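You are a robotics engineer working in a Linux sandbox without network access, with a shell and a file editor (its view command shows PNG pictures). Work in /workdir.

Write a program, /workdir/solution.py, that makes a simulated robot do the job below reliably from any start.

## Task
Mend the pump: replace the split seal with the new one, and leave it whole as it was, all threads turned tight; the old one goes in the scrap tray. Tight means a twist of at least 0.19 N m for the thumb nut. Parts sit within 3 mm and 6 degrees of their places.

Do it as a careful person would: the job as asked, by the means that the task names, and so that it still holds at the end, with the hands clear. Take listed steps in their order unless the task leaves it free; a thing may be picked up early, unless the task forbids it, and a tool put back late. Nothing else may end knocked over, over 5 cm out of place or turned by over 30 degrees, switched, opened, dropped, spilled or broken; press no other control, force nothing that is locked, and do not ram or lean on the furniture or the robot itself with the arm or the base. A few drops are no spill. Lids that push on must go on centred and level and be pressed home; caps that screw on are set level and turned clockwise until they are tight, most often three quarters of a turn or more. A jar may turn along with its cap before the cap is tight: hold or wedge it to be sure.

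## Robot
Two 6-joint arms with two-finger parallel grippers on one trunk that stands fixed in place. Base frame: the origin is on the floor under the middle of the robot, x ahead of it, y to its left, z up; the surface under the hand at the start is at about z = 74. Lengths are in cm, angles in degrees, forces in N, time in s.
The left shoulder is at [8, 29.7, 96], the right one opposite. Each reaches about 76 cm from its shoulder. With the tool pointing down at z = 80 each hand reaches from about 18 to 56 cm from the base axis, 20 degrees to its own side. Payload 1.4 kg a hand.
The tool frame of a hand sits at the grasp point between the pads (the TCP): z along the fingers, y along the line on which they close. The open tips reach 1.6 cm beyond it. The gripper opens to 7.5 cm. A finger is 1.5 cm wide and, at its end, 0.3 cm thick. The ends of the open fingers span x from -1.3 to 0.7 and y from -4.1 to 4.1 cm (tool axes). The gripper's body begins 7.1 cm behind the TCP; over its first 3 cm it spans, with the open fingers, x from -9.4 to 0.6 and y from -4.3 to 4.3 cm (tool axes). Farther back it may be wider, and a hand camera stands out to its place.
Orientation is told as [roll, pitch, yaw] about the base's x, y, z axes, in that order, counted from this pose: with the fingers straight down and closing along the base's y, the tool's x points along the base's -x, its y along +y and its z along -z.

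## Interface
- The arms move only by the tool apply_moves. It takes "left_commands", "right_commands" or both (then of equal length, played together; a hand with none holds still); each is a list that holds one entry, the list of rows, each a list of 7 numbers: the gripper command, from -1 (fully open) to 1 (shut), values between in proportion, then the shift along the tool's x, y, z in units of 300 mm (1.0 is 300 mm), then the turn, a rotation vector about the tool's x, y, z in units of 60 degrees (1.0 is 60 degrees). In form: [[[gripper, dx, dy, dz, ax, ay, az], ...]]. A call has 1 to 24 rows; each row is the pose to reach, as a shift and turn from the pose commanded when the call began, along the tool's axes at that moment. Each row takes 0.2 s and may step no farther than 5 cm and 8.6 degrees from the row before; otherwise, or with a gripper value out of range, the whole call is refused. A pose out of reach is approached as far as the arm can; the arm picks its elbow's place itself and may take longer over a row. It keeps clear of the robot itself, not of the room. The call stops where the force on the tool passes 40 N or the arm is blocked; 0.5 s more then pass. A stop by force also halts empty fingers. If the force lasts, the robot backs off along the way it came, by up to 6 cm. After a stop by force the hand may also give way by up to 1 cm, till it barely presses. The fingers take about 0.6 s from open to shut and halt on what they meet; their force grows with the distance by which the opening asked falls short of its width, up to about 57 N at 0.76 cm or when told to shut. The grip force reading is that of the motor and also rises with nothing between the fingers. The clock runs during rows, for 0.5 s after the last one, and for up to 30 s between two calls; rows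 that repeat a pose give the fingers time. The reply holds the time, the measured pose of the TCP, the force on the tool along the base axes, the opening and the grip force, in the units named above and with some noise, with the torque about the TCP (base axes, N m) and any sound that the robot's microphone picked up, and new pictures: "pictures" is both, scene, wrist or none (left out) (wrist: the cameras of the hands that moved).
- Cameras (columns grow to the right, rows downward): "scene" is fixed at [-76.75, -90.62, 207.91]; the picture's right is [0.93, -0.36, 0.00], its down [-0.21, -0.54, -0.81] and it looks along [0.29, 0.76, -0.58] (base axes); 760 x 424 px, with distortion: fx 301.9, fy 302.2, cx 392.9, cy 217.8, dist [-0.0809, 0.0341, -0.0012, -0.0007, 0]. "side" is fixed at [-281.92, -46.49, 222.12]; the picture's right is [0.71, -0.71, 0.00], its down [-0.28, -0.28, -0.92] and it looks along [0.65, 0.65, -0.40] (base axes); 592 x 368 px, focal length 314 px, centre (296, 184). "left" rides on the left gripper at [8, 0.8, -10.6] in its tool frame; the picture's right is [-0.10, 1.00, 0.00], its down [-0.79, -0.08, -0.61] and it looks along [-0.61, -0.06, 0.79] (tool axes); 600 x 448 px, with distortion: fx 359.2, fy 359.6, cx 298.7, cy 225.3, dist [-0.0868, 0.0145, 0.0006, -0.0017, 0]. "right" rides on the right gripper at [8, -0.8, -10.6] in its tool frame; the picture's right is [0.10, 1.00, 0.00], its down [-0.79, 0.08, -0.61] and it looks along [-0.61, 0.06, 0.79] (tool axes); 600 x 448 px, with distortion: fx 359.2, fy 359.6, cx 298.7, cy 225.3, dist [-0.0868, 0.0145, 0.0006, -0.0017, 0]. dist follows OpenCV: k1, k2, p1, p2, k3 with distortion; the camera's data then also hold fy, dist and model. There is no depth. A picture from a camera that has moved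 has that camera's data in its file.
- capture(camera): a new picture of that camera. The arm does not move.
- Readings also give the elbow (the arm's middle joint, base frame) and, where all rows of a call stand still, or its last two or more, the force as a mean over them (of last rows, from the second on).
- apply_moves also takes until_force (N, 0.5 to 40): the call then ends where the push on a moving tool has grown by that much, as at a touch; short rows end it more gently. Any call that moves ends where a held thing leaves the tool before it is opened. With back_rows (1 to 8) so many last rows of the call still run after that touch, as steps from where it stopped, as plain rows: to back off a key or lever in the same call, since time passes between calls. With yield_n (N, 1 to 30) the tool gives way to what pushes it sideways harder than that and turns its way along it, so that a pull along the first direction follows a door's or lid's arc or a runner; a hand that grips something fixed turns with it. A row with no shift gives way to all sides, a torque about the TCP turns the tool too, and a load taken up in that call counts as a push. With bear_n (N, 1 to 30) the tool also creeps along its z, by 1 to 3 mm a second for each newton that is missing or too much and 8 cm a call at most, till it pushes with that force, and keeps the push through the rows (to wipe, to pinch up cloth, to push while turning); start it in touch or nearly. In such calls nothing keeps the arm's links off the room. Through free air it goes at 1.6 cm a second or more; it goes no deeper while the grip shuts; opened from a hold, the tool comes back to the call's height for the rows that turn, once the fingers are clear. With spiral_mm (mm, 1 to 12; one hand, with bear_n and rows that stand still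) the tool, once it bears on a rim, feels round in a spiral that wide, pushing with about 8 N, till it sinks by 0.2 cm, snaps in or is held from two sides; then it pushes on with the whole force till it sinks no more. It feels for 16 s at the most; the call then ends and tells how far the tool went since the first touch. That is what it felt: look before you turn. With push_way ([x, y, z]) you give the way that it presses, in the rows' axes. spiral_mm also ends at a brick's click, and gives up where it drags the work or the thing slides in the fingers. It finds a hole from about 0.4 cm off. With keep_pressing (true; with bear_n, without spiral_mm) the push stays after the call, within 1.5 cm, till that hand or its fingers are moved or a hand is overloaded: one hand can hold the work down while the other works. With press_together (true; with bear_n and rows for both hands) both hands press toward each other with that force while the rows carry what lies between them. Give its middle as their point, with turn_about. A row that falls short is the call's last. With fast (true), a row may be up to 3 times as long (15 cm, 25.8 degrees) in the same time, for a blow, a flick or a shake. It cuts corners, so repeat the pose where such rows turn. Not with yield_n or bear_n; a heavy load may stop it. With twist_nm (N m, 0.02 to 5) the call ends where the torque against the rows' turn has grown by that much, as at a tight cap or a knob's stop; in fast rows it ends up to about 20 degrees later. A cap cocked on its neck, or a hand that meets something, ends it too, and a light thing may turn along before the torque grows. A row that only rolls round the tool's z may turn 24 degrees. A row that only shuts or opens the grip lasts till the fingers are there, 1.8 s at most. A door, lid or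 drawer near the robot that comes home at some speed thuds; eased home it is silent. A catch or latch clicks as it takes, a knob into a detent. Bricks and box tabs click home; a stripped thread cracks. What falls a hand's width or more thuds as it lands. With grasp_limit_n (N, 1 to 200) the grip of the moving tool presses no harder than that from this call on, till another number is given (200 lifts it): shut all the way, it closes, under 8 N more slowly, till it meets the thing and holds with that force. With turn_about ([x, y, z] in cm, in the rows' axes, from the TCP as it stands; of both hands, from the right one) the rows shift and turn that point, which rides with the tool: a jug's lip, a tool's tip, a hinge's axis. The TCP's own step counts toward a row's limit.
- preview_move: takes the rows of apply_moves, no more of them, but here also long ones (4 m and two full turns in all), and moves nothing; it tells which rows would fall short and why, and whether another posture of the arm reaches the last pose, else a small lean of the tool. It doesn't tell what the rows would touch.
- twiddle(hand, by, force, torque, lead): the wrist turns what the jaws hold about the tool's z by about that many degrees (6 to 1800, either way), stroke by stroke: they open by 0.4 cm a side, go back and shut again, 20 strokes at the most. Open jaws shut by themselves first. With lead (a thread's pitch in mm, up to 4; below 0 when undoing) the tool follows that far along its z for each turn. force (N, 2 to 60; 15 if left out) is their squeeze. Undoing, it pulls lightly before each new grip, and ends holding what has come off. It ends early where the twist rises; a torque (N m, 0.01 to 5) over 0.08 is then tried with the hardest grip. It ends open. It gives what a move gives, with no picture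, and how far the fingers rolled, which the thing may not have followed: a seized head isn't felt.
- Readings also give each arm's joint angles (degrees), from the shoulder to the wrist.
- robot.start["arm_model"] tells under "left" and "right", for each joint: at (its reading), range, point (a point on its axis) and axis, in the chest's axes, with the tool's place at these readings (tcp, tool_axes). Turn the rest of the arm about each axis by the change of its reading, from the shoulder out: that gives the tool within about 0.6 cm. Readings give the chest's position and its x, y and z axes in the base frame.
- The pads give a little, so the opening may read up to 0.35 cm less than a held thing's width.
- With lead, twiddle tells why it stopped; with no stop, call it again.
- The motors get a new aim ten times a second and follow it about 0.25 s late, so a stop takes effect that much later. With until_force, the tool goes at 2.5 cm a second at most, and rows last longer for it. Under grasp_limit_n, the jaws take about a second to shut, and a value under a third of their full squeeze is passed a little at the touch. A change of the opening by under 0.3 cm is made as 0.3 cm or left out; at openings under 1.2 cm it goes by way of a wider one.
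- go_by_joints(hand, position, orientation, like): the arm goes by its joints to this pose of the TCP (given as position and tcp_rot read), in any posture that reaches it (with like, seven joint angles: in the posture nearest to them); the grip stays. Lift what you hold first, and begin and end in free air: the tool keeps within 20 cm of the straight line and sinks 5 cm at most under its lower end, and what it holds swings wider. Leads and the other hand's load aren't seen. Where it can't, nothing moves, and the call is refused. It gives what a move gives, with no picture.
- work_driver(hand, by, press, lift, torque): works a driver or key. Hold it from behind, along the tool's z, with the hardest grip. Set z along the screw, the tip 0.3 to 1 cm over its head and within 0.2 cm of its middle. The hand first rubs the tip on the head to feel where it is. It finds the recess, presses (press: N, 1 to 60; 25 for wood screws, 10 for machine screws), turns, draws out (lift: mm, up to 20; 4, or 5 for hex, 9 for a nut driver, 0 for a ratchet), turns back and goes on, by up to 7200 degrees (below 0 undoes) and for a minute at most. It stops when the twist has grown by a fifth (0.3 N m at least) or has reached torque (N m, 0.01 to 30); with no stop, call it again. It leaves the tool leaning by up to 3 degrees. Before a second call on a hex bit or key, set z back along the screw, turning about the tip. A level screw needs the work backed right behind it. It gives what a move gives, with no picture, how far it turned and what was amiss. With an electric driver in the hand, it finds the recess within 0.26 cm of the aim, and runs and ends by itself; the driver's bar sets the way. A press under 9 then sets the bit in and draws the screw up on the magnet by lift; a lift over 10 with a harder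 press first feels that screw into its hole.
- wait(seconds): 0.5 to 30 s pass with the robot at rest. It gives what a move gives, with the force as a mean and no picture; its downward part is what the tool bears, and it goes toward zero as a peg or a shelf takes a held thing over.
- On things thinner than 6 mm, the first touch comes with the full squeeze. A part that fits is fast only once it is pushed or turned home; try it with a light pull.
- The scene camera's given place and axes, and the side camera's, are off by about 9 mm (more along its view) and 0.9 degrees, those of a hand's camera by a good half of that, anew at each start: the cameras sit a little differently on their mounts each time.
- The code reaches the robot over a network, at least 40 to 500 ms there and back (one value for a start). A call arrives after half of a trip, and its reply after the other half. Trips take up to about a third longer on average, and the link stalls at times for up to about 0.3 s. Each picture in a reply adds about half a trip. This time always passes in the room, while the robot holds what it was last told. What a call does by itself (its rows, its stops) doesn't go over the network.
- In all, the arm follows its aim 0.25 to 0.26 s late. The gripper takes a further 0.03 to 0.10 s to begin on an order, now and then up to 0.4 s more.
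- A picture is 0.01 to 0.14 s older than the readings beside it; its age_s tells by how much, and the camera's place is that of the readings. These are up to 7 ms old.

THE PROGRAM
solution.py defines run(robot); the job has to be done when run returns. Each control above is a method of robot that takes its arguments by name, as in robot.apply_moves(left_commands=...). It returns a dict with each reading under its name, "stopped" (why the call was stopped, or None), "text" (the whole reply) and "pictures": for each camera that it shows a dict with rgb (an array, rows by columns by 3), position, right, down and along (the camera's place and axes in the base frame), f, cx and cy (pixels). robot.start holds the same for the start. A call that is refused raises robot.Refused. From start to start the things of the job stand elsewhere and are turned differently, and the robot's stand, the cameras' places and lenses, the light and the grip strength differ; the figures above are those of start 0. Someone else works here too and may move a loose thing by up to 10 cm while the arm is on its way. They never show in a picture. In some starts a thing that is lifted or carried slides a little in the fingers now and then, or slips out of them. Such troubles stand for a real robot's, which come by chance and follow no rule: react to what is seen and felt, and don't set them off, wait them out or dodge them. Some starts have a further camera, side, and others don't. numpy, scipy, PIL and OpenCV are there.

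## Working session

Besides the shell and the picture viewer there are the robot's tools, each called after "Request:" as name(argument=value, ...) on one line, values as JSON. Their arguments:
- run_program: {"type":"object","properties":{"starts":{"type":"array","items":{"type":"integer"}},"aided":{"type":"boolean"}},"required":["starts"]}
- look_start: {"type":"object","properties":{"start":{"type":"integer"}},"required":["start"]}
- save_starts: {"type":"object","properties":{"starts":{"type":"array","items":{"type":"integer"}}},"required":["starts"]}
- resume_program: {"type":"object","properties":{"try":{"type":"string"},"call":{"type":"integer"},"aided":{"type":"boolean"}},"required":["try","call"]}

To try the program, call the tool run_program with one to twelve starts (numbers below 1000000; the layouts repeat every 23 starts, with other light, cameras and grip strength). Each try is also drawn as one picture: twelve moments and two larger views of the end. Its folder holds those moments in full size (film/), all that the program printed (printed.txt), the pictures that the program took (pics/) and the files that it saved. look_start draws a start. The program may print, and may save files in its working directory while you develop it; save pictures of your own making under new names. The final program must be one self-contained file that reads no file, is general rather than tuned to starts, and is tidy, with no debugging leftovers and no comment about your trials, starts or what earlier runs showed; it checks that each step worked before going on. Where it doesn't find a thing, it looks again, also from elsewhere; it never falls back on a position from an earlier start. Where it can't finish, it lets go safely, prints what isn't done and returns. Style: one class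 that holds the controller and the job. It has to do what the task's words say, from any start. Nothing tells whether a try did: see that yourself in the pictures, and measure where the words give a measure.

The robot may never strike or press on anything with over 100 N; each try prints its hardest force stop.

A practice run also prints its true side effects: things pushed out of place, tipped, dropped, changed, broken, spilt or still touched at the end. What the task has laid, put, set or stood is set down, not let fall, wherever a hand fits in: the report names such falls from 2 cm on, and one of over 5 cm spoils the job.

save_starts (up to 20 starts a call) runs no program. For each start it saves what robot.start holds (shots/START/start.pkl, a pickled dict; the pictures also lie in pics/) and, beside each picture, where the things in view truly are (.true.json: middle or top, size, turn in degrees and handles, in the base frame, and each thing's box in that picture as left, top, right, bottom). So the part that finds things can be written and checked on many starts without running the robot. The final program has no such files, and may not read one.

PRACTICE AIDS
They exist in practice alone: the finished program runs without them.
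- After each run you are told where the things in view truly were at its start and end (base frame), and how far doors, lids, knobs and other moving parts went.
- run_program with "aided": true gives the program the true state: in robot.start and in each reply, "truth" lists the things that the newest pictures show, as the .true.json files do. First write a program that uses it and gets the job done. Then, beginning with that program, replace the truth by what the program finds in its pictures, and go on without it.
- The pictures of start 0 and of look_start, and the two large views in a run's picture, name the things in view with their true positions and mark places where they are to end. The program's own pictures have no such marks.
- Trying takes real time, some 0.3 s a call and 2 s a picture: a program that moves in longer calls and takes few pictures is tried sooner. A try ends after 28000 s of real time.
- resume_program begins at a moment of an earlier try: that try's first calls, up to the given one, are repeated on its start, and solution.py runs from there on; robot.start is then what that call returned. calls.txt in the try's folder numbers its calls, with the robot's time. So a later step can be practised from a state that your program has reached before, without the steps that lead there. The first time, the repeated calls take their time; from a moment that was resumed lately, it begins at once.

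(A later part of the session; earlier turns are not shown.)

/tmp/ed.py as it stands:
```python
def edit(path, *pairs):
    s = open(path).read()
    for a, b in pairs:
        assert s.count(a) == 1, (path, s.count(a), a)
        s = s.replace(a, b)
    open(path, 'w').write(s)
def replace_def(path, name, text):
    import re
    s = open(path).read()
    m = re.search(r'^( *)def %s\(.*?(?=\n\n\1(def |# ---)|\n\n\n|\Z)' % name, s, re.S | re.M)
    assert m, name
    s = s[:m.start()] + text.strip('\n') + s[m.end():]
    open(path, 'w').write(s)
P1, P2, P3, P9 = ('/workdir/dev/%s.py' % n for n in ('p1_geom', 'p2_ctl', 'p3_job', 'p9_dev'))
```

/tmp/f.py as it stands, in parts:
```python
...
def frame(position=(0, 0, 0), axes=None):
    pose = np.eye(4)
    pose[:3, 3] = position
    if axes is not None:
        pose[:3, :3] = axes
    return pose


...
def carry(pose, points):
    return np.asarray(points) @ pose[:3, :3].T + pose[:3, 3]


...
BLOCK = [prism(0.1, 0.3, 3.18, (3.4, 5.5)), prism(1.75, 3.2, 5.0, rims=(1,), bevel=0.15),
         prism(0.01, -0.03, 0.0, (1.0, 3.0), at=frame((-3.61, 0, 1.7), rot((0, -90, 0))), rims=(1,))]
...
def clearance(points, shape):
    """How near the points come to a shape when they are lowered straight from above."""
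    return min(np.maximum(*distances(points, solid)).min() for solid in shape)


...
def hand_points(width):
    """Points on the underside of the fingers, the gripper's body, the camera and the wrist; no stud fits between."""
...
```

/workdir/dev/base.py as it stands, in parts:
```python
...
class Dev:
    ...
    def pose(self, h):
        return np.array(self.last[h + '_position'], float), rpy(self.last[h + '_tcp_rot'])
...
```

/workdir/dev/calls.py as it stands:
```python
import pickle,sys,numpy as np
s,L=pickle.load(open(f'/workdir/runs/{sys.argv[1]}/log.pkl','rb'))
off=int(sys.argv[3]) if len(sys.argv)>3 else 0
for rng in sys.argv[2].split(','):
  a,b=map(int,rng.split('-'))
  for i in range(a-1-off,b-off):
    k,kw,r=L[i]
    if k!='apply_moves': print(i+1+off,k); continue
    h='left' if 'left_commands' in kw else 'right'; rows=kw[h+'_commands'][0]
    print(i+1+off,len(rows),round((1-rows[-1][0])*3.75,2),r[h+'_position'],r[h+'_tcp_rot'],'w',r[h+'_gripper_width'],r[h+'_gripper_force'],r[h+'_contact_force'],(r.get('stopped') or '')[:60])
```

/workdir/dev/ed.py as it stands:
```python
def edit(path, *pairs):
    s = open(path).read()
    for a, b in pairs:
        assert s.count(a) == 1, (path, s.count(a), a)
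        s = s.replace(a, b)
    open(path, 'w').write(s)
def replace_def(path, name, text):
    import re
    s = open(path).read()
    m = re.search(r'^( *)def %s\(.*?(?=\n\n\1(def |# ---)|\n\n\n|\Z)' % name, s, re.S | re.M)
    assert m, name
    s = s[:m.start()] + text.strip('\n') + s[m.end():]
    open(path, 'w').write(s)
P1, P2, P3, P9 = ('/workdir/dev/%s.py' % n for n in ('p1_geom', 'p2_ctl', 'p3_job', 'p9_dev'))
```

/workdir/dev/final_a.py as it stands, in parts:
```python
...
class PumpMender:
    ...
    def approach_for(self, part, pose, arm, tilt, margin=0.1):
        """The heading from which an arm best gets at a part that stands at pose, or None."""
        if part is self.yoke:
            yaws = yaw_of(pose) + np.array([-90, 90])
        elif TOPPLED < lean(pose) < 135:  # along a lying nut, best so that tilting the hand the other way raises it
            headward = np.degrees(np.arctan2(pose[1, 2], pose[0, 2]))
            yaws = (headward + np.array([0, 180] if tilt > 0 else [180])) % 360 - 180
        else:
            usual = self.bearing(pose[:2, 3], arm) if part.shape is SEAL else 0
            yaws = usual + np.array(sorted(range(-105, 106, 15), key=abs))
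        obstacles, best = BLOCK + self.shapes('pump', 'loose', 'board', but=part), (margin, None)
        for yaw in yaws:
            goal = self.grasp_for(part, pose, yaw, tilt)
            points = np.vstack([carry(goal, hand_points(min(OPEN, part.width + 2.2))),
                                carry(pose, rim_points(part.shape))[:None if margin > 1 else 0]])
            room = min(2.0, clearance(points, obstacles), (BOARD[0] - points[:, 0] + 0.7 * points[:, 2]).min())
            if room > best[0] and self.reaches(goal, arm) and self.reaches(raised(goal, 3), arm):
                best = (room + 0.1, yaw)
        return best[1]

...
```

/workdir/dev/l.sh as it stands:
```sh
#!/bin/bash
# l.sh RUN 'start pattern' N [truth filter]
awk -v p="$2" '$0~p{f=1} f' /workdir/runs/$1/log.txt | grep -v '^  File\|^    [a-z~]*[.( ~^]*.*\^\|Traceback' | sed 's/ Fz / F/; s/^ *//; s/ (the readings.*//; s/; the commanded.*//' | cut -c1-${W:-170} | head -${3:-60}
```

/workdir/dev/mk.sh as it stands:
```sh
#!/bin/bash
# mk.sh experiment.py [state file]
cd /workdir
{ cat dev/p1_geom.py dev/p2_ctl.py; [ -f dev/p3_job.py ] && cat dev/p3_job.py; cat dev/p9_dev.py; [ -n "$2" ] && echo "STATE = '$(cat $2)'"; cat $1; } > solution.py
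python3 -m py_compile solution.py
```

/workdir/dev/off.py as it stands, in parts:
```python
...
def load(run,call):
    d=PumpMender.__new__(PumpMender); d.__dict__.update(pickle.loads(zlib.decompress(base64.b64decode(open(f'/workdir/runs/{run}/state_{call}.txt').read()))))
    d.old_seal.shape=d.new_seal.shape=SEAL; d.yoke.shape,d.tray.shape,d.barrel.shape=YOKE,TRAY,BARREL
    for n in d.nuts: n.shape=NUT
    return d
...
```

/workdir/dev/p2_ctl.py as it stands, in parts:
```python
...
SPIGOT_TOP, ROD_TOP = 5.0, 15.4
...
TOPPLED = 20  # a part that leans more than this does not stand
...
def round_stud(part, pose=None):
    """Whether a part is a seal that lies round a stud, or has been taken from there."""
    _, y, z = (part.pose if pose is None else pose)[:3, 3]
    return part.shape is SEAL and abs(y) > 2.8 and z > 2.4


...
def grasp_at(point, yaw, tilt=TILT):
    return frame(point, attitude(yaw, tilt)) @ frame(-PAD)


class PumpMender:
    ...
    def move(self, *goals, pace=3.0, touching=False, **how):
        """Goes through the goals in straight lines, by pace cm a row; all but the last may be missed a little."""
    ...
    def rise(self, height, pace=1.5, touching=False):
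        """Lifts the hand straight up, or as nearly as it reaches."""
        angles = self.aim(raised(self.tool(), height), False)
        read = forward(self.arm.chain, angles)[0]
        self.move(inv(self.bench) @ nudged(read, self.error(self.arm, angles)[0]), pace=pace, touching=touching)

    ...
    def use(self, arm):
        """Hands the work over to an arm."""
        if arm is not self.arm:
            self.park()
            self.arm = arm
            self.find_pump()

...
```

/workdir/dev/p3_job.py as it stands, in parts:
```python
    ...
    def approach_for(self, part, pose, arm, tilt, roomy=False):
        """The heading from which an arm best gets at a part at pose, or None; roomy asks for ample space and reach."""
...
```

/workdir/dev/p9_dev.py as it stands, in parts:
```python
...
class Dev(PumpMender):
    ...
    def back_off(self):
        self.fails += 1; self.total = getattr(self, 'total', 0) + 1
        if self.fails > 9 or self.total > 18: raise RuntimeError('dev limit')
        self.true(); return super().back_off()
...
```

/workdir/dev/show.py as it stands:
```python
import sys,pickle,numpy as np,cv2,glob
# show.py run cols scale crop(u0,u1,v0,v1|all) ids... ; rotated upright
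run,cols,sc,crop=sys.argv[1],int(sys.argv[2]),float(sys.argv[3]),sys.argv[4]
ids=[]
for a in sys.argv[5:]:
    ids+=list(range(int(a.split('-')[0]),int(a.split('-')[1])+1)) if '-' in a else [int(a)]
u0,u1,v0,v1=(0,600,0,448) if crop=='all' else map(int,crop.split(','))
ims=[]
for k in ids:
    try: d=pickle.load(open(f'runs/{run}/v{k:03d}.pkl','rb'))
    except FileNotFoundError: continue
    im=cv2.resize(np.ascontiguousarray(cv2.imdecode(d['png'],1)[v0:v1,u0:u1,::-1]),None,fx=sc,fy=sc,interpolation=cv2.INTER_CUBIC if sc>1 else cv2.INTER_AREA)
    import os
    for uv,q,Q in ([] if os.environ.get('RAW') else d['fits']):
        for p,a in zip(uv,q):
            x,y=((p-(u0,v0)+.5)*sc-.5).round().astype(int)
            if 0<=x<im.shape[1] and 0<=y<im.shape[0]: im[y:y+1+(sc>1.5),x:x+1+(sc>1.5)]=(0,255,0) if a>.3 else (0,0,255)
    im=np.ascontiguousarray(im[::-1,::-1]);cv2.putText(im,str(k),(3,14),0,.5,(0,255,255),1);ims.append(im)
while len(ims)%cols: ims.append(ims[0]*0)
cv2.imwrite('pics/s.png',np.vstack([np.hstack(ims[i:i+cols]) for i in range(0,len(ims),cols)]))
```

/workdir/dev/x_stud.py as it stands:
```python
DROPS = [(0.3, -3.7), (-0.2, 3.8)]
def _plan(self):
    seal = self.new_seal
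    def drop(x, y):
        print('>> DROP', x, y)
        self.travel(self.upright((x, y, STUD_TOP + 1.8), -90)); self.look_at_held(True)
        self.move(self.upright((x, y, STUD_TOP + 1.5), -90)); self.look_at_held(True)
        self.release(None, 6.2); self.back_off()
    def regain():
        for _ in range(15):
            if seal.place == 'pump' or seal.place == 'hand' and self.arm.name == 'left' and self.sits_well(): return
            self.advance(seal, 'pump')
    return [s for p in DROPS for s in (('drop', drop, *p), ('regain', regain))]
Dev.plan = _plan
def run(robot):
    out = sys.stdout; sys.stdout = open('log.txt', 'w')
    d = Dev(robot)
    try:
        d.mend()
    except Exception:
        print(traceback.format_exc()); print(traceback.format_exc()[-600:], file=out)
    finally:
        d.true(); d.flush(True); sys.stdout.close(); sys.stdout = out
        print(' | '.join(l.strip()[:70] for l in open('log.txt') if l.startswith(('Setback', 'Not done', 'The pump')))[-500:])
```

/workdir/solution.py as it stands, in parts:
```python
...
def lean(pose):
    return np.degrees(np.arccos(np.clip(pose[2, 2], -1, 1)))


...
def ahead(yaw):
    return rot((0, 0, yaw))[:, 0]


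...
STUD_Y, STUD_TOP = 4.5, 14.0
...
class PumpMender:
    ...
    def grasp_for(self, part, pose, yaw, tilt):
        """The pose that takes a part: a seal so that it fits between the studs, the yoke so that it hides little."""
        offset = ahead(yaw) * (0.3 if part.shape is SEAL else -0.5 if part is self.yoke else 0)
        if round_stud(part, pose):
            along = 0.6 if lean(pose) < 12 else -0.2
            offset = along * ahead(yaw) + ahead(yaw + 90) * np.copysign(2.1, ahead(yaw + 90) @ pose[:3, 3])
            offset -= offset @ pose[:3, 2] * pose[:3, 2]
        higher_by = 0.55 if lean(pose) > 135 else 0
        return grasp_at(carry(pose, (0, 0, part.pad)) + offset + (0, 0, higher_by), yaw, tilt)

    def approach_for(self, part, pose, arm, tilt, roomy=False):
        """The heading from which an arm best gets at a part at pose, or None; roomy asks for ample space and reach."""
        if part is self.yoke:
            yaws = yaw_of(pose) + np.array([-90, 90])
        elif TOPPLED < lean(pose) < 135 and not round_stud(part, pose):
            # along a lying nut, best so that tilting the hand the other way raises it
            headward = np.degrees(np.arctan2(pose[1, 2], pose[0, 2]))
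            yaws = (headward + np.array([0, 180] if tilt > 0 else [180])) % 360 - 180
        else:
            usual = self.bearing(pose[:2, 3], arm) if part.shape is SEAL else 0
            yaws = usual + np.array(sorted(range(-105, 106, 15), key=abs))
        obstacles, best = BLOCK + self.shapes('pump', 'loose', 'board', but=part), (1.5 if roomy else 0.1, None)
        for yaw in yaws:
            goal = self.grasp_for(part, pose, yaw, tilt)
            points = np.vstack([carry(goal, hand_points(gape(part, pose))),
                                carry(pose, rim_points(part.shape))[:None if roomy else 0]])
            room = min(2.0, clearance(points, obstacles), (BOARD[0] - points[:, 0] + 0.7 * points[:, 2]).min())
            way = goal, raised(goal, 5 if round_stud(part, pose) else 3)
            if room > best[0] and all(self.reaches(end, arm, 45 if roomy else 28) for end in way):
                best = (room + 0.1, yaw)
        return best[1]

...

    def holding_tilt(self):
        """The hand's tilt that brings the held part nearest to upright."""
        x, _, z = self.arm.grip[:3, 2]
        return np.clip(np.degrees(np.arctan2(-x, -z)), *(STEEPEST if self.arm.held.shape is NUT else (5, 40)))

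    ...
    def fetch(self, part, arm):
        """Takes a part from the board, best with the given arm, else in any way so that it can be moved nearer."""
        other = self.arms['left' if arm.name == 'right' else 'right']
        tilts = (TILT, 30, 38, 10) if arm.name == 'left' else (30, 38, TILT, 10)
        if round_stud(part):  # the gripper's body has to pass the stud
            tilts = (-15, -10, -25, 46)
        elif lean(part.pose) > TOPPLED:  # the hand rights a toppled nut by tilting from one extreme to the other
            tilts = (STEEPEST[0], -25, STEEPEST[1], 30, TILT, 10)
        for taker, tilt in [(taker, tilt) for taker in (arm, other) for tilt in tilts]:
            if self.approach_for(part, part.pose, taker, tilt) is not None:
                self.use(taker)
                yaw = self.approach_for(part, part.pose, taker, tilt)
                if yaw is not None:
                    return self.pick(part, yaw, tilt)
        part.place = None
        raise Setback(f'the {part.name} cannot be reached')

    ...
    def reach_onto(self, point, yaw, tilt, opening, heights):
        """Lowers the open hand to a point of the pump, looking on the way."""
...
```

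Request:
resume_program(try="063_start72", call=313, aided=true)

```text
start 72: the program ran to its end; ended at 816 s after 93 calls; force stops 0; side effects: none; picture: runs/073_start72/film.png
truly, at the start (base frame, cm): new seal middle [52.9, -3.1, 75.3], turned -5.0 degrees; pump cylinder middle [44.0, 1.0, 82.2], turned -90.0 degrees; pump piston middle [44.0, 1.0, 85.0], turned -90.0 degrees; stroke spacer middle [44.0, 1.0, 82.2], turned -90.0 degrees; guide bush middle [44.0, 1.0, 86.0], turned -90.0 degrees; pump yoke middle [44.0, 1.0, 86.9], turned -90.0 degrees; thumb nut middle [44.0, 5.5, 88.2], turned -90.0 degrees; thumb nut middle [44.0, -3.5, 88.2], turned -90.0 degrees; split seal middle [44.0, 1.0, 78.5], turned -90.0 degrees; scrap tray top [53.0, -25.5, 75.2], turned -90.0 degrees; valve block middle [44.0, 1.0, 81.8], turned -90.0 degrees; service board middle [44.0, 1.0, 74.4], turned -90.0 degrees; scrap tray middle [53.0, -25.5, 76.2], turned -90.0 degrees
truly, at the end (base frame, cm): new seal middle [43.8, -2.9, 79.4], turned -16.0 degrees; pump cylinder middle [38.3, 14.1, 78.0], turned -90.0 degrees; pump piston middle [38.4, 14.1, 80.8], turned -90.0 degrees; stroke spacer middle [38.3, 14.2, 78.0], turned -90.0 degrees; guide bush middle [38.4, 14.1, 81.8], turned -89.0 degrees; pump yoke middle [47.8, 18.2, 75.3], turned -90.0 degrees; thumb nut middle [38.0, 28.0, 75.6], turned -112.0 degrees; thumb nut middle [38.0, 22.0, 75.6], turned -171.0 degrees; split seal middle [36.8, -6.7, 75.3], turned 17.0 degrees; scrap tray top [53.0, -25.5, 75.2], turned -90.0 degrees; valve block middle [43.8, 1.0, 81.8], turned -91.0 degrees; scrap tray middle [53.0, -25.5, 76.2], turned -90.0 degrees; service board middle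 [44.0, 1.0, 74.4], turned -90.0 degrees; pump leaflet middle [71.1, -2.4, 87.3], turned -91.0 degrees; orange cloth middle [39.4, -47.4, 76.5], its own corners [[48.0, -44.8, 74.5], [46.2, -51.8, 74.5], [42.8, -51.5, 75.0], [33.3, -39.0, 74.5]], 26% lying open; cloth tray middle [41.0, -47.5, 75.2], turned -90.0 degrees
Traceback (most recent call last):
  File "solution.py", line 1988, in run
    d.mend()
    ~~~~~~^^
  File "solution.py", line 1858, in mend
    self.attempt(*steps[0][1:])
    ~~~~~~~~~~~~^^^^^^^^^^^^^^^
  File "solution.py", line 1922, in attempt
    r = super().attempt(*a); self.done += 1
  File "solution.py", line 1833, in attempt
    self.back_off()
    ~~~~~~~~~~~~~^^
  File "solution.py", line 1930, in back_off
    if self.fails > 4 or self.total > 18: raise RuntimeError('dev limit')
                                          ^^^^^^^^^^^^^^^^^^^^^^^^^^^^^^^
RuntimeError: dev limit

Setback: the new seal was not gripped. | Setback: the new seal was not gripped. | Setback: the new seal was not gripped. | Setback: the new seal cannot be reached. | Setback: the new seal cannot be reached.
```

```bash
cd /workdir && python3 dev/calls.py 073_start72 330-405 313 2>/dev/null | grep " 7 0.0 " | cut -c1-120;  W=130 dev/l.sh 073_start72 'DROP' 400 | grep -B2 -A1 Setback | cut -c1-90 | grep -v "^--\|Setback" | head -12; python3 dev/show.py 073_start72 3 0.7 all 123 124 125 130 131 132
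```

```text
341 7 0.0 [46.36, -3.01, 83.1] [-7.1, -51.1, 70.6] w 0.0 43.1 [-0.6, -1.5, -0.5] 
362 7 0.0 [46.58, -2.75, 82.91] [-8.9, -50.4, 86.3] w 0.0 0.1 [0.7, -0.1, 1.3] 
385 7 0.0 [46.62, -3.16, 82.55] [-9.5, -49.9, 85.8] w 0.0 43.0 [0.5, -0.5, 1.4] 
locate new seal 0.28 -3.04 4.06 22.4 5.92 1.07 0.86 120 F11.5 w 2.31 v128 r0.50/256
pick -1.64 0.3 -2.22 F11.5 w 2.31 v128 r0.50/256
truth new 0.3,-3.6,4.7 t23; cylin -5.6,13.1,3.2; pisto -5.5,13.1,6 t1; yoke 3.9,17.2,0.5 y
locate new seal 0.13 -3.19 4.05 22.82 -0.23 0.81 0.84 122 F7.3 w 2.27 v137 r0.58/239
pick -1.58 -0.53 -2 F7.3 w 2.27 v137 r0.58/239
truth new 0.2,-3.7,4.6 t23; cylin -5.5,13.1,3.2; pisto -5.4,13.1,6 t1; yoke 4,17.2,0.5 y-9
locate new seal 0.06 -3.23 4.05 22.97 0.2 -0.34 0.85 118 F7.1 w 2.2 v147 r0.56/247
pick -1.76 -0.13 -1.66 F7.1 w 2.2 v147 r0.56/247
truth new 0,-3.8,4.6 t23; cylin -5.5,13.1,3.2; pisto -5.4,13.1,6 t1; yoke 4,17.2,0.5 y-90;
truth new 0,-3.9,4.6 t23; cylin -5.5,13.1,3.2; pisto -5.4,13.1,6 t1; yoke 4,17.2,0.5 y-90;
>> new seal: board -> pump call 395 t 793.0 right
truth new 0,-3.9,4.6 t23; cylin -5.5,13.1,3.2; pisto -5.4,13.1,6 t1; yoke 4,17.2,0.5 y-90;
```

View /workdir/pics/s.png

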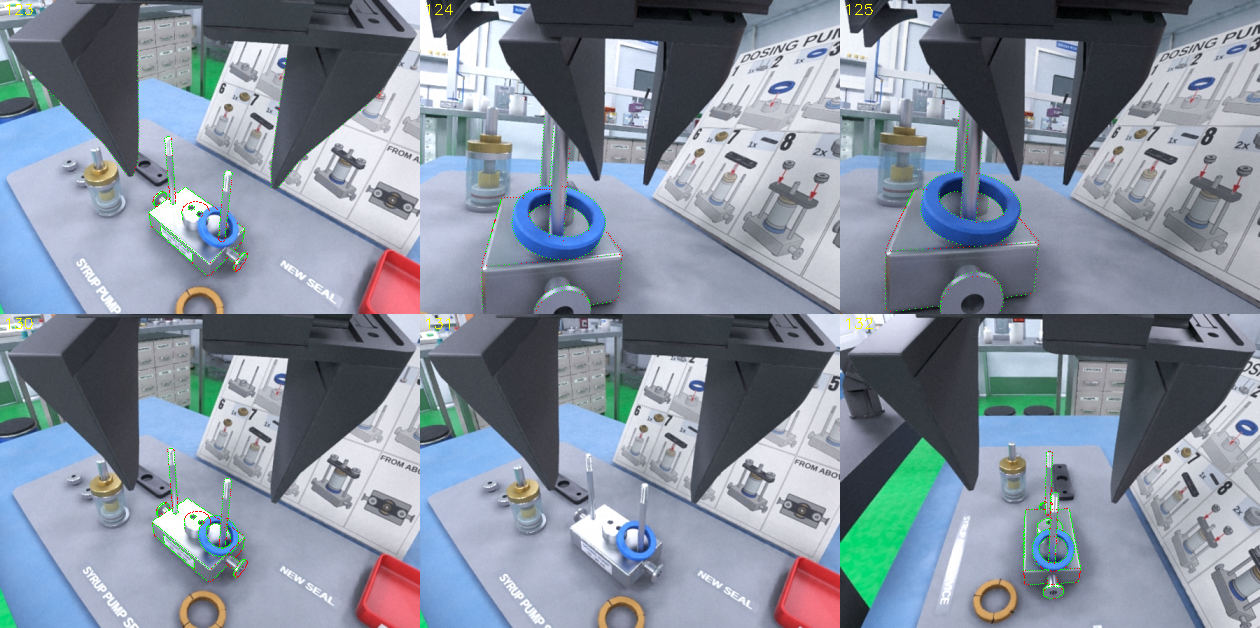

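```bash
cd /workdir && python3 - <<'EOF'
exec(open('/workdir/dev/ed.py').read())
edit(P3,("""            along = 0.6 if lean(pose) < 12 else -0.2
            offset = along * ahead(yaw) + ahead(yaw + 90) * np.copysign(2.1, ahead(yaw + 90) @ pose[:3, 3])
            offset -= offset @ pose[:3, 2] * pose[:3, 2]
""","""            offset = 0.6 * ahead(yaw) + ahead(yaw + 90) * np.copysign(2.1, ahead(yaw + 90) @ pose[:3, 3])
"""),
("""        elif TOPPLED < lean(pose) < 135 and not round_stud(part, pose):
            # along a lying nut, best so that tilting the hand the other way raises it
""","""        elif TOPPLED < lean(pose) < 135:  # along a lying nut, best so that tilting the hand the other way raises it
"""),
("""        if round_stud(part):  # the gripper's body has to pass the stud
            tilts = (-15, -10, -25, 46)
""","""        if round_stud(part) and lean(part.pose) > 12:
            return self.nudge_off_spigot(part)
        if round_stud(part):  # the gripper's body has to pass the stud
            tilts = (-15, -10, -25)
"""),
("""    def holding_tilt(self):
""","""    def nudge_off_spigot(self, seal):
        \"\"\"Pushes a seal that lies round a stud and leans on the spigot aside, so that it comes to lie flat.\"\"\"
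        x, side = seal.pose[0, 3] / 2, np.sign(seal.pose[1, 3])
        self.use(self.arms['left'])
        self.reach_onto((x, 0, SPIGOT_TOP + 1.1), 0, 35, 0.3, (10, 2, 0))
        self.move(*(grasp_at((x, side * y, SPIGOT_TOP + z), 0, 35) for y, z in ((1.8, 1.0), (2.5, 0.6), (2, 3))),
                  pace=0.4, touching=True)
        self.rise(8)
        seal.place = None

    def holding_tilt(self):
"""))
EOF
cat /tmp/sp2.py | head -30; grep -n "def move" -A 32 dev/p2_ctl.py; grep -n "def hand_points" -A 22 dev/p[12]_[gc]*.py | cut -d- -f3-
dev/mk.sh dev/x_stud.py runs/063_start72/state_313.txt && sed -i 's/self.fails > 9 or/self.fails > 4 or/' solution.py && echo ok
```

```text
exec(open('/workdir/dev/off.py').read())
for xy in ((49,16),(39,11),(44,1),(49,6),(49,21),(44,21),(39,6)):
    d=load('063_start72',313)
    for a in d.arms.values(): a.sightings=[]; a.chain=a.motors
    d.bench=frame((*xy,74.8)); d.arm.held=None; d.new_seal.place=None
    r=[]
    for pose in (STUD_RESTS[k] for k in (0,2,4,3,6,8,10,9)):
        r.append(','.join([f'{a[0]}{t}/{y:.0f}' for a in ('left','right') for t in (-15,-10,-25,46) for y in [d.approach_for(d.new_seal,pose,d.arms[a],t)] if y is not None][:2]))
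    print(xy,' | '.join(r))
246:    def move(self, *goals, pace=3.0, touching=False, **how):
247-        """Goes through the goals in straight lines, by pace cm a row; all but the last may be missed a little."""
248-        chain, path, angles = self.arm.chain, [], self.arm.angles
249-        for goal in goals:
250-            last, end = forward(chain, angles)[0], forward(chain, self.aim(goal, goal is goals[-1]))[0]
251-            step = 2 * gap(between(last, end, 0.5), last)
252-            count = 1 + int(max(norm(step[:3]) / pace, norm(step[3:]) / min(7, 5 * pace)))
253-            for k in range(1, count + 1):
254-                angles, _ = inverse(chain, between(last, end, k / count), angles, 1.5)
255-                path.append(waypoint(angles, **how))
256-        if not self.follow(path + path[-1:], touching):
257-            self.move(goals[-1], pace=pace, touching=touching, **how)
258-
259-    def rise(self, height, pace=1.5, touching=False):
260-        """Lifts the hand straight up, or as nearly as it reaches."""
261-        angles = self.aim(raised(self.tool(), height), False)
262-        read = forward(self.arm.chain, angles)[0]
263-        self.move(inv(self.bench) @ nudged(read, self.error(self.arm, angles)[0]), pace=pace, touching=touching)
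264-
265-    def press(self, goal, force):
266-        """Pushes down on what the hand touches at goal."""
267-        self.follow([waypoint(self.aim(goal), push=-force)] * 3, touching=True)
268-
269-    def flow(self, point):
270-        """How each joint shifts a point of the tool and turns the tool, for a degree."""
271-        tool, jacobian = forward(self.arm.chain, self.arm.angles)
272-        return lever((0, 0, 0), self.bench[:3, :3].T) @ lever(tool[:3, :3] @ point) @ jacobian
273-
274-    def by_shoulder(self, rise, point=PAD):
275-        """Joint angles that raise a point of the tool. One joint alone follows a known arc, whatever its friction."""
276-        return self.arm.angles + np.eye(6)[1] * rise / self.flow(point)[2, 1]
277-
278-    def by_wrist(self, shift, turn=0.0, point=PAD):
dev/p1_geom.py:310:def hand_points(width):
    """Points on the underside of the fingers, the gripper's body, the camera and the wrist; no stud fits between."""
    rim = polyline(np.vstack([FINGER_OUTER[::-1], FINGER_INNER, [(-8.8, 0, -5.3)]]))[::2, :3] * (1, 0, 1)
    thickness = np.interp(rim[:, 2], (-5.3, -2, 0, 1.6), (2.5, 1.1, 0.55, 0.3))
    finger = np.vstack([rim + np.outer(thickness * share, (0, 1, 0)) for share in (0, 0.5, 1)])
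    body = [(x, y, -6.3) for x in np.linspace(-9.4, 0.6, 17) for y in np.linspace(-4.3, 4.3, 15)]
    camera = [(x, y, -10.6 + 0.77 * (x - 8)) for x in np.linspace(6, 10, 8) for y in np.linspace(-3, 3, 11)]
    strut = segment((0.6, 0, -10), (6, 0, -11))[::2, :3]
    return np.vstack([*fingers(finger, width), body, camera, strut, contour(5, -14)[::4, :3] - (4.4, 0, 0)])


# ---------------------------------------------------------------- pictures

# Hue, its tolerance and the least saturation, on OpenCV's scales.
COLOURS = {'orange': (15, 10, 85), 'blue': (109, 10, 160), 'red': (177, 8, 120)}


def picture_pose(picture):
    axes = Rotation.from_matrix(np.c_[picture['right'], picture['down'], picture['along']])
    return frame(picture['position'], axes.as_matrix())


def make_view(picture):
ok
```

```bash
cd /workdir && sed -i 's/(-15,-10,-25,46)/(-15,-10,-25)/; s/(0,2,4,3,6,8,10,9)/(0,2,4,6,8,10)/' /tmp/sp2.py && cat >> /tmp/sp2.py <<'EOF'
for t in (35,42):
  print(t,[round(clearance(carry(grasp_at((x,y,SPIGOT_TOP+z),0,t),hand_points(0.3)),BLOCK),2) for x in (-0.4,0.4) for y,z in ((0,11),(0,1.1),(1.8,1.0),(2.5,0.6),(2,3),(2,8))])
EOF
python3 /tmp/sp2.py
```

```text
(49, 16) l-15/-114,l-10/-84 | l-15/-114,l-10/-84 | l-15/-114,l-10/-114 | l-15/48,l-10/48 | l-15/48,l-10/33 | l-15/49,l-10/34
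(39, 11) l-15/-82,l-10/-52 | l-15/-81,l-10/-51 | l-15/-96,l-10/-51 | l-15/37,l-10/52 | l-15/-8,l-10/7 | l-15/-22,l-10/-22
(44, 1) l-15/-148,l-10/-148 | l-15/-147,l-10/-147 | l-25/-146,r-15/-41 | l-15/27,l-10/57 | l-15/28,l-10/13 | l-15/28,l-10/28
(49, 6) l-15/-140,l-10/-140 | l-25/-139,r-15/-69 | r-15/-70,r-10/-70 | l-15/51,l-10/51 | l-15/51,l-10/36 | l-15/52,l-10/52
(49, 21) l-15/-79,l-10/-64 | l-15/-78,l-10/-78 | l-15/-108,l-10/-78 | l-15/40,l-10/55 | l-15/55,l-10/40 | l-15/55,l-10/40
(44, 21) l-15/-51,l-10/-51 | l-15/-65,l-10/-20 | l-15/-65,l-10/-35 | l-15/39,l-10/54 | l-15/9,l-10/9 | l-15/24,l-10/-6
(39, 6) l-15/-117,l-10/-87 | l-15/-117,l-10/-87 | l-15/-116,l-10/-116 | l-15/30,l-10/60 | l-15/-15,l-10/15 | l-15/1,l-10/-29
35 [np.float64(3.52), np.float64(0.28), np.float64(0.18), np.float64(0.3), np.float64(0.93), np.float64(1.44), np.float64(3.37), np.float64(0.28), np.float64(0.18), np.float64(0.01), np.float64(1.38), np.float64(1.54)]
42 [np.float64(3.5), np.float64(0.25), np.float64(0.15), np.float64(0.08), np.float64(0.47), np.float64(1.37), np.float64(3.42), np.float64(0.25), np.float64(0.15), np.float64(0.21), np.float64(1.01), np.float64(1.54)]
```

```bash
cd /workdir && sed -i 's|x, side = seal.pose\[0, 3\] / 2, np.sign|x, side = seal.pose[0, 3] / 2 - 0.2, np.sign|; s|((1.8, 1.0), (2.5, 0.6), (2, 3))|((1.8, 1.0), (2.4, 0.6), (2, 3))|' dev/p3_job.py && dev/mk.sh dev/x_stud.py runs/063_start72/state_313.txt && sed -i 's/self.fails > 9 or/self.fails > 4 or/' solution.py && echo ok
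```

```text
ok
```

Request:
resume_program(try="063_start72", call=313, aided=true)

```text
start 72: the program ran to its end; ended at 910 s after 141 calls; force stops 0; side effects: none; picture: runs/074_start72/film.png
truly, at the start (base frame, cm): new seal middle [52.9, -3.1, 75.3], turned -5.0 degrees; pump cylinder middle [44.0, 1.0, 82.2], turned -90.0 degrees; pump piston middle [44.0, 1.0, 85.0], turned -90.0 degrees; stroke spacer middle [44.0, 1.0, 82.2], turned -90.0 degrees; guide bush middle [44.0, 1.0, 86.0], turned -90.0 degrees; pump yoke middle [44.0, 1.0, 86.9], turned -90.0 degrees; thumb nut middle [44.0, 5.5, 88.2], turned -90.0 degrees; thumb nut middle [44.0, -3.5, 88.2], turned -90.0 degrees; split seal middle [44.0, 1.0, 78.5], turned -90.0 degrees; scrap tray top [53.0, -25.5, 75.2], turned -90.0 degrees; valve block middle [44.0, 1.0, 81.8], turned -90.0 degrees; service board middle [44.0, 1.0, 74.4], turned -90.0 degrees; scrap tray middle [53.0, -25.5, 76.2], turned -90.0 degrees
truly, at the end (base frame, cm): new seal middle [44.3, 5.3, 78.5], turned 123.0 degrees; pump cylinder middle [38.3, 14.1, 78.0], turned -90.0 degrees; pump piston middle [38.4, 14.1, 80.8], turned -90.0 degrees; stroke spacer middle [38.3, 14.1, 78.0], turned -90.0 degrees; guide bush middle [38.4, 14.1, 81.8], turned -89.0 degrees; pump yoke middle [47.8, 18.2, 75.3], turned -90.0 degrees; split seal middle [36.8, -6.7, 75.3], turned 18.0 degrees; scrap tray top [53.0, -25.5, 75.2], turned -90.0 degrees; valve block middle [43.9, 1.0, 81.8], turned -89.0 degrees; orange cloth middle [39.4, -47.4, 76.5], its own corners [[48.0, -44.8, 74.5], [46.2, -51.8, 74.5], [42.8, -51.5, 75.0], [33.3, -39.0, 74.5]], 26% lying open; service board middle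 [44.0, 1.0, 74.4], turned -90.0 degrees; cloth tray middle [41.0, -47.5, 75.2], turned -90.0 degrees; scrap tray middle [53.0, -25.5, 76.2], turned -90.0 degrees; pump leaflet middle [71.1, -2.4, 87.3], turned -91.0 degrees
Traceback (most recent call last):
  File "solution.py", line 1997, in run
    d.mend()
    ~~~~~~^^
  File "solution.py", line 1867, in mend
    self.attempt(*steps[0][1:])
    ~~~~~~~~~~~~^^^^^^^^^^^^^^^
  File "solution.py", line 1931, in attempt
    r = super().attempt(*a); self.done += 1
  File "solution.py", line 1842, in attempt
    self.back_off()
    ~~~~~~~~~~~~~^^
  File "solution.py", line 1939, in back_off
    if self.fails > 4 or self.total > 18: raise RuntimeError('dev limit')
                                          ^^^^^^^^^^^^^^^^^^^^^^^^^^^^^^^
RuntimeError: dev limit

Setback: a pose is out of reach. | Setback: the new seal cannot be reached. | Setback: the new seal cannot be reached. | Setback: the new seal cannot be reached. | Setback: the new seal cannot be reached. | Setback: the new seal cannot be reached.
```

```bash
cd /workdir && W=130 dev/l.sh 074_start72 'DROP' 400 | grep "^truth\|^>>\|Setback\|^spot" | cut -c1-60 | sed 's/; .*//' | uniq | head -60
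```

```text
>> DROP 0.3 -3.7
truth new 0.5,-3.5,4.7 t24
>> new seal: None -> pump call 321 t 624.0 left
spot new seal 0.66 -3.49 4.01 23.2 5.61 -0.87 0.73 133 F0.6 
truth new 0.5,-3.5,4.7 t24
>> new seal: board -> pump call 327 t 640.8 left
truth new 0.6,-4.2,3.7
>> new seal: None -> pump call 335 t 658.5 left
spot new seal 0.67 -4.34 3.08 -0.01 -0.48 0 0.68 138 F-1.6 w
truth new 0.6,-4.2,3.7
>> new seal: board -> pump call 341 t 674.7 left
Setback: a pose is out of reach.
truth new 1,-5.3,11.5 t21
truth new 2.2,-5.9,16.8 t29
>> new seal: hand -> pump call 362 t 705.9 left
truth new -11,-14,0.5
>> new seal: None -> pump call 369 t 734.5 left
spot new seal -11.04 -14.22 -0.02 0.16 -0.04 0 0.89 146 F-0.
truth new -11,-14,0.5
>> new seal: board -> pump call 377 t 747.4 left
>> DROP -0.2 3.8
truth new 0.4,3.9,4.5 t23
>> new seal: None -> pump call 394 t 770.9 left
spot new seal 0.6 3.62 4 -23.14 -0.26 -0.04 0.74 140 F1.3 w 
truth new 0.4,3.9,4.5 t23
>> new seal: board -> pump call 400 t 787.6 left
truth new 0.4,4.3,3.7
>> new seal: None -> pump call 408 t 805.3 left
spot new seal 0.5 4.33 3.26 1.39 0.81 0 0.75 142 F-1.4 w 7.4
truth new 0.4,4.3,3.7
>> new seal: board -> pump call 414 t 822.0 left
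Setback: the new seal cannot be reached.
truth new 0.4,4.3,3.7
>> new seal: None -> pump call 417 t 825.8 left
spot new seal 0.48 4.31 3.27 1.44 0.7 0 0.72 141 F1.4 w 7.49
truth new 0.4,4.3,3.7
>> new seal: board -> pump call 423 t 842.2 left
Setback: the new seal cannot be reached.
truth new 0.4,4.3,3.7
>> new seal: None -> pump call 428 t 849.7 left
spot new seal 0.49 4.33 3.25 1.58 0.81 0 0.74 141 F1.5 w 7.4
truth new 0.4,4.3,3.7
>> new seal: board -> pump call 434 t 864.8 left
Setback: the new seal cannot be reached.
truth new 0.4,4.3,3.7
>> new seal: None -> pump call 437 t 868.7 left
spot new seal 0.5 4.31 3.26 1.78 0.56 0 0.73 141 F1.5 w 7.49
truth new 0.4,4.3,3.7
>> new seal: board -> pump call 443 t 885.5 left
Setback: the new seal cannot be reached.
truth new 0.4,4.3,3.7
>> new seal: None -> pump call 448 t 893.2 left
spot new seal 0.49 4.33 3.25 1.03 0.76 0 0.75 141 F1.0 w 7.4
truth new 0.4,4.3,3.7
>> new seal: board -> pump call 454 t 909.2 left
Setback: the new seal cannot be reached.
truth new 0.4,4.3,3.7
```

```bash
cd /workdir && cat > /tmp/sp3.py <<'EOF'
exec(open('/workdir/dev/off.py').read())
import itertools
def mk(along, side):
    def g(part,pose,yaw,tilt):
        ref = pose[:3,3] if side=='pump' else pose[:3,3]-(0,np.sign(pose[1,3])*(4.5 if side=='stud' else 3.5),0)
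        return grasp_at(carry(pose,(0,0,part.pad))+along*ahead(yaw)+ahead(yaw+90)*np.copysign(np.sqrt(2.18**2-along**2),ahead(yaw+90)@ref),yaw,tilt)
    return g
d=load('063_start72',313)
for a in d.arms.values(): a.sightings=[]; a.chain=a.motors
d.arm.held=None; d.new_seal.place=None
for along,side in ((0.6,'pump'),(0.6,'stud'),(0.6,'mid'),(0.8,'mid')):
  print(along,side)
  d.grasp_for=mk(along,side)
  for xy in ((49,16),(44,1),(39,6)):
    d.bench=frame((*xy,74.8)); r=[]
    for s in (-1,1):
      for x,y in ((-.6,4.3),(0,4.4),(.6,4.3),(-.8,5.2),(0,5.2),(.8,5.2)):
        pose=frame((x,s*y,3.2))
        r.append(next((f'{a[0]}{t}/{yw:.0f}' for a in ('left','right') for t in (-15,-10,-25) for yw in [d.approach_for(d.new_seal,pose,d.arms[a],t)] if yw is not None),'--'))
    print(xy,' '.join(r))
EOF
time python3 /tmp/sp3.py
```

```text
0.6 pump
(49, 16) -- -- l-15/67 l-15/-114 l-15/-114 l-15/-114 l-15/-118 -- l-15/92 l-15/48 l-15/48 l-15/49
(44, 1) r-15/111 -- l-15/64 l-15/-148 l-15/-147 l-25/-146 l-15/-108 -- -- l-15/27 l-15/28 l-15/28
(39, 6) r-15/119 -- l-15/35 l-15/-117 l-15/-117 l-15/-116 l-15/-106 -- l-15/-0 l-15/30 l-15/-15 l-15/1
0.6 stud
(49, 16) l-15/-98 l-25/-113 l-15/67 l-15/-99 l-15/-114 l-15/-114 l-15/-118 -- l-15/62 l-15/48 l-15/48 l-15/64
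(44, 1) l-15/-132 l-25/-131 l-15/64 l-15/-133 l-15/-147 l-25/-146 l-15/-108 l-25/57 l-15/57 l-15/27 l-15/28 l-15/28
(39, 6) l-15/-101 l-25/-116 l-15/35 l-15/-102 l-15/-117 l-15/-116 l-15/-106 l-25/29 l-15/30 l-15/30 l-15/-15 l-15/1
0.6 mid
(49, 16) l-15/-98 -- l-15/67 l-15/-99 l-15/-114 l-15/-114 l-15/-118 -- l-15/62 l-15/48 l-15/48 l-15/49
(44, 1) l-10/-117 -- l-15/64 l-15/-148 l-15/-147 l-25/-146 l-15/-108 -- l-15/57 l-15/27 l-15/28 l-15/28
(39, 6) l-15/-101 -- l-15/35 l-15/-102 l-15/-117 l-15/-116 l-15/-106 -- l-15/60 l-15/30 l-15/-15 l-15/1
0.8 mid
(49, 16) l-15/-98 -- l-15/67 l-15/-99 l-15/-114 l-15/-114 l-15/-118 -- l-15/62 l-15/48 l-15/48 l-15/49
(44, 1) r-15/111 -- l-15/64 l-15/-148 l-15/-147 l-15/-146 l-15/-108 -- l-15/57 l-15/27 l-15/28 l-15/43
(39, 6) l-15/-101 -- l-15/35 l-15/-102 l-15/-117 l-15/-116 l-15/-121 -- l-15/-0 l-15/30 l-15/-15 l-15/1
real	0m21.996s
user	0m22.060s
sys	0m0.056s
```

```bash
cd /workdir && python3 - <<'EOF'
exec(open('/workdir/dev/ed.py').read())
edit(P3,("""            offset = 0.6 * ahead(yaw) + ahead(yaw + 90) * np.copysign(2.1, ahead(yaw + 90) @ pose[:3, 3])
""","""            off_stud = pose[:3, 3] - (0, np.copysign(STUD_Y, pose[1, 3]), 0)
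            offset = 0.6 * ahead(yaw) + ahead(yaw + 90) * np.copysign(2.1, ahead(yaw + 90) @ off_stud)
"""))
EOF
sed -i '1s/.*/DROPS = [(-0.2, 3.8), (-0.3, -3.7), (0, 4.9)]/' dev/x_stud.py
dev/mk.sh dev/x_stud.py runs/063_start72/state_313.txt && sed -i 's/self.fails > 9 or/self.fails > 4 or/' solution.py && W=130 dev/l.sh 074_start72 'DROP' 400 | grep -B8 "Setback: a pose" | cut -c1-100
```

```text
pick -0.07 -0.06 -0.31 F4.2 w 2.2 v131 r0.48/356
locate new seal 0.57 -4.19 3.14 0.35 -0.16 -0.05 0.71 118 F0.8 w 2.2 v132 r0.50/357
pick -0.04 0.02 -0.37 F0.8 w 2.2 v132 r0.50/357
locate new seal 0.56 -4.19 3.11 0.25 -0.14 -0.05 0.74 117 F2.6 w 2.2 v133 r0.50/353
pick -0.11 0.06 -0.29 F2.6 w 2.2 v133 r0.50/353
held 1.06 -3.97 5.47 0.84 -3.76 62.57 0.79 F-2.0 w 0.7 v134 r0.52/461
held 0.07 -4.38 8.43 1.7 -4.58 62.67 0.79 F-1.4 w 0.7 v135 r0.56/473
held 1.09 -5.14 10.98 7.12 -23.04 62.92 0.83 F0.0 w 0.66 v136 r0.53/572
Setback: a pose is out of reach.
```

Request:
resume_program(try="063_start72", call=313, aided=true)

```text
start 72: the program ran to its end; ended at 876 s after 114 calls; force stops 0; side effects: none; picture: runs/075_start72/film.png
truly, at the start (base frame, cm): new seal middle [52.9, -3.1, 75.3], turned -5.0 degrees; pump cylinder middle [44.0, 1.0, 82.2], turned -90.0 degrees; pump piston middle [44.0, 1.0, 85.0], turned -90.0 degrees; stroke spacer middle [44.0, 1.0, 82.2], turned -90.0 degrees; guide bush middle [44.0, 1.0, 86.0], turned -90.0 degrees; pump yoke middle [44.0, 1.0, 86.9], turned -90.0 degrees; thumb nut middle [44.0, 5.5, 88.2], turned -90.0 degrees; thumb nut middle [44.0, -3.5, 88.2], turned -90.0 degrees; split seal middle [44.0, 1.0, 78.5], turned -90.0 degrees; scrap tray top [53.0, -25.5, 75.2], turned -90.0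 degrees; valve block middle [44.0, 1.0, 81.8], turned -90.0 degrees; service board middle [44.0, 1.0, 74.4], turned -90.0 degrees; scrap tray middle [53.0, -25.5, 76.2], turned -90.0 degrees
truly, at the end (base frame, cm): new seal middle [36.6, -11.1, 75.9], turned -67.0 degrees; pump cylinder middle [38.4, 14.1, 78.0], turned -90.0 degrees; pump piston middle [38.4, 14.1, 80.8], turned -90.0 degrees; guide bush middle [38.4, 14.1, 81.8], turned -89.0 degrees; pump yoke middle [47.9, 18.2, 75.3], turned -90.0 degrees; split seal middle [36.8, -6.7, 75.3], turned 18.0 degrees; scrap tray top [53.0, -25.5, 75.2], turned -90.0 degrees; valve block middle [43.7, 1.3, 81.8], turned -94.0 degrees; service board middle [44.0, 1.0, 74.4], turned -90.0 degrees; orange cloth middle [39.4, -47.4, 76.5], its own corners [[48.0, -44.8, 74.5], [46.2, -51.8, 74.5], [42.8, -51.5, 75.0], [33.3, -39.0, 74.5]], 26% lying open; pump leaflet middle [71.1, -2.4, 87.3], turned -91.0 degrees; cloth tray middle [41.0, -47.5, 75.2], turned -90.0 degrees; scrap tray middle [53.0, -25.5, 76.2], turned -90.0 degrees
t((x, y, STUD_TOP + 1.8), -90)); self.look_at_held(True)
                ~~~~~~~~~~~~^^^^^^^^^^^^^^^^^^^^^^^^^^^^^
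  File "solution.py", line 1307, in upright
    axes = rot(roll * ahead(yaw)) @ attitude(yaw, self.holding_tilt())
                                                  ~~~~~~~~~~~~~~~~~^^
  File "solution.py", line 1301, in holding_tilt
    return np.clip(np.degrees(np.arctan2(-x, -z)), *(STEEPEST if self.arm.held.shape is NUT else (5, 40)))
                                                                 ^^^^^^^^^^^^^^^^^^^
AttributeError: 'NoneType' object has no attribute 'shape'

Setback: the new seal was not gripped. | Setback: the new seal slipped out of the fingers. | Setback: the new seal slipped out of the fingers.
```

```bash
cd /workdir && W=130 dev/l.sh 075_start72 'DROP' 400 | grep "^truth\|^>>\|Setback\|^held\|^pick\|heard" | sed 's/; .*block/ block/' | cut -c1-70 | uniq | head -70
```

```text
>> DROP -0.2 3.8
held -0.43 3.97 15.92 -0.14 0.56 -89.82 0.86 F1.3 w 4.83 v117 r0.60/34
held -0.09 3.65 15.48 0.39 -0.27 -89.99 0.86 F-1.2 w 4.83 v118 r0.63/3
truth new -0.2,4.4,3.7 block 0,0,7 y-90
>> new seal: None -> pump call 321 t 623.9 left
truth new -0.2,4.4,3.7 block 0,0,7 y-90
>> new seal: board -> pump call 327 t 640.6 left
pick 0.17 -0.22 -0.36 F5.2 w 2.34 v125 X0.26/349
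pick -0.02 -0.33 -0.26 F7.8 w 2.31 v126 X0.26/348
pick 2.27 3.19 -0.26 F7.0 w 2.31 v127 X0.27/346
pick 2.19 3.06 -0.47 F6.8 w 2.27 v128 X0.32/434
Setback: the new seal was not gripped.
truth new -0.9,4.2,3.7; cylin -5.3,12.8,3.2; pisto -5.3,12.8,6 t1; yok
>> new seal: None -> pump call 345 t 695.6 right
truth new -0.9,4.2,3.7; cylin -5.3,12.8,3.2; pisto -5.3,12.8,6 t1; yok
>> new seal: board -> pump call 351 t 716.3 right
pick 0.11 -0.22 -1.44 F0.6 w 2.27 v135 r0.51/332
pick 0 -0.08 -0.23 F3.9 w 2.27 v136 r0.50/312
held -1.27 4.29 5.71 -1.2 -0.58 -104.12 0.79 F-2.2 w 0.84 v137 r0.43/3
held 0.13 4.42 8.87 -0.64 -1.31 -104.13 0.83 F-0.8 w 0.84 v138 r0.47/3
held -0.05 4.52 11.48 -19.2 -15.29 -103.17 0.86 F-0.3 w 0.84 v139 r0.4
held 0.08 4.67 16.19 -19.16 -15.26 -103.22 0.89 F-1.8 w 0.84 v140 r0.5
truth new 0.4,4.9,16.8 t20; cylin -5.3,12.8,3.2; pisto -5.3,12.8,6 t1;
>> new seal: hand -> pump call 369 t 763.7 left
held -8.73 -15.79 3.2 -27.58 -4.84 -156.18 0.89 F0.9 w 0.84 v141 X0.00
truth new -9.8,-15.2,0.5; cylin -5.3,12.8,3.2; pisto -5.3,12.8,6 t1; y
>> new seal: None -> pump call 375 t 780.9 left
truth new -9.8,-15.2,0.5; cylin -5.3,12.8,3.2; pisto -5.3,12.8,6 t1; y
>> new seal: board -> pump call 381 t 791.6 left
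pick -0.25 0.13 -1.7 F0.9 w 7.49 v146 X0.00/0
pick -0.08 0.02 -0.06 F2.2 w 7.49 v147 X0.00/0
held -8.82 -15.32 0.83 1.79 3.81 -68.09 0.69 F-1.7 w 4.87 v148 X0.50/3
truth new -9.8,-15.2,0.5; cylin -5.3,12.8,3.2; pisto -5.3,12.8,6 t1; y
>> new seal: hand -> pump call 394 t 812.5 left
Setback: the new seal slipped out of the fingers.
truth new -9.8,-15.2,0.5; cylin -5.3,12.8,3.2; pisto -5.3,12.8,6 t1; y
>> new seal: None -> pump call 403 t 826.9 left
truth new -9.8,-15.2,0.5; cylin -5.3,12.8,3.2; pisto -5.3,12.8,6 t1; y
>> new seal: board -> pump call 407 t 841.8 left
pick 0.09 -0.01 -1.56 F2.1 w 7.46 v156 X0.00/0
pick 0.02 -0.05 -0.04 F4.2 w 7.46 v157 X0.00/0
held -8.7 -15.8 2.57 0.39 0.53 -69.02 0.83 F-1.7 w 4.76 v158 X0.49/34
>> DROP -0.3 -3.7
Setback: the new seal slipped out of the fingers.
truth new -7.1,-12.4,1.1 t13; cylin -5.3,12.8,3.2; pisto -5.3,12.8,6 t
>> DROP -0.3 -3.7
truth new -7.1,-12.4,1.1 t13; cylin -5.3,12.8,3.2; pisto -5.3,12.8,6 t
```

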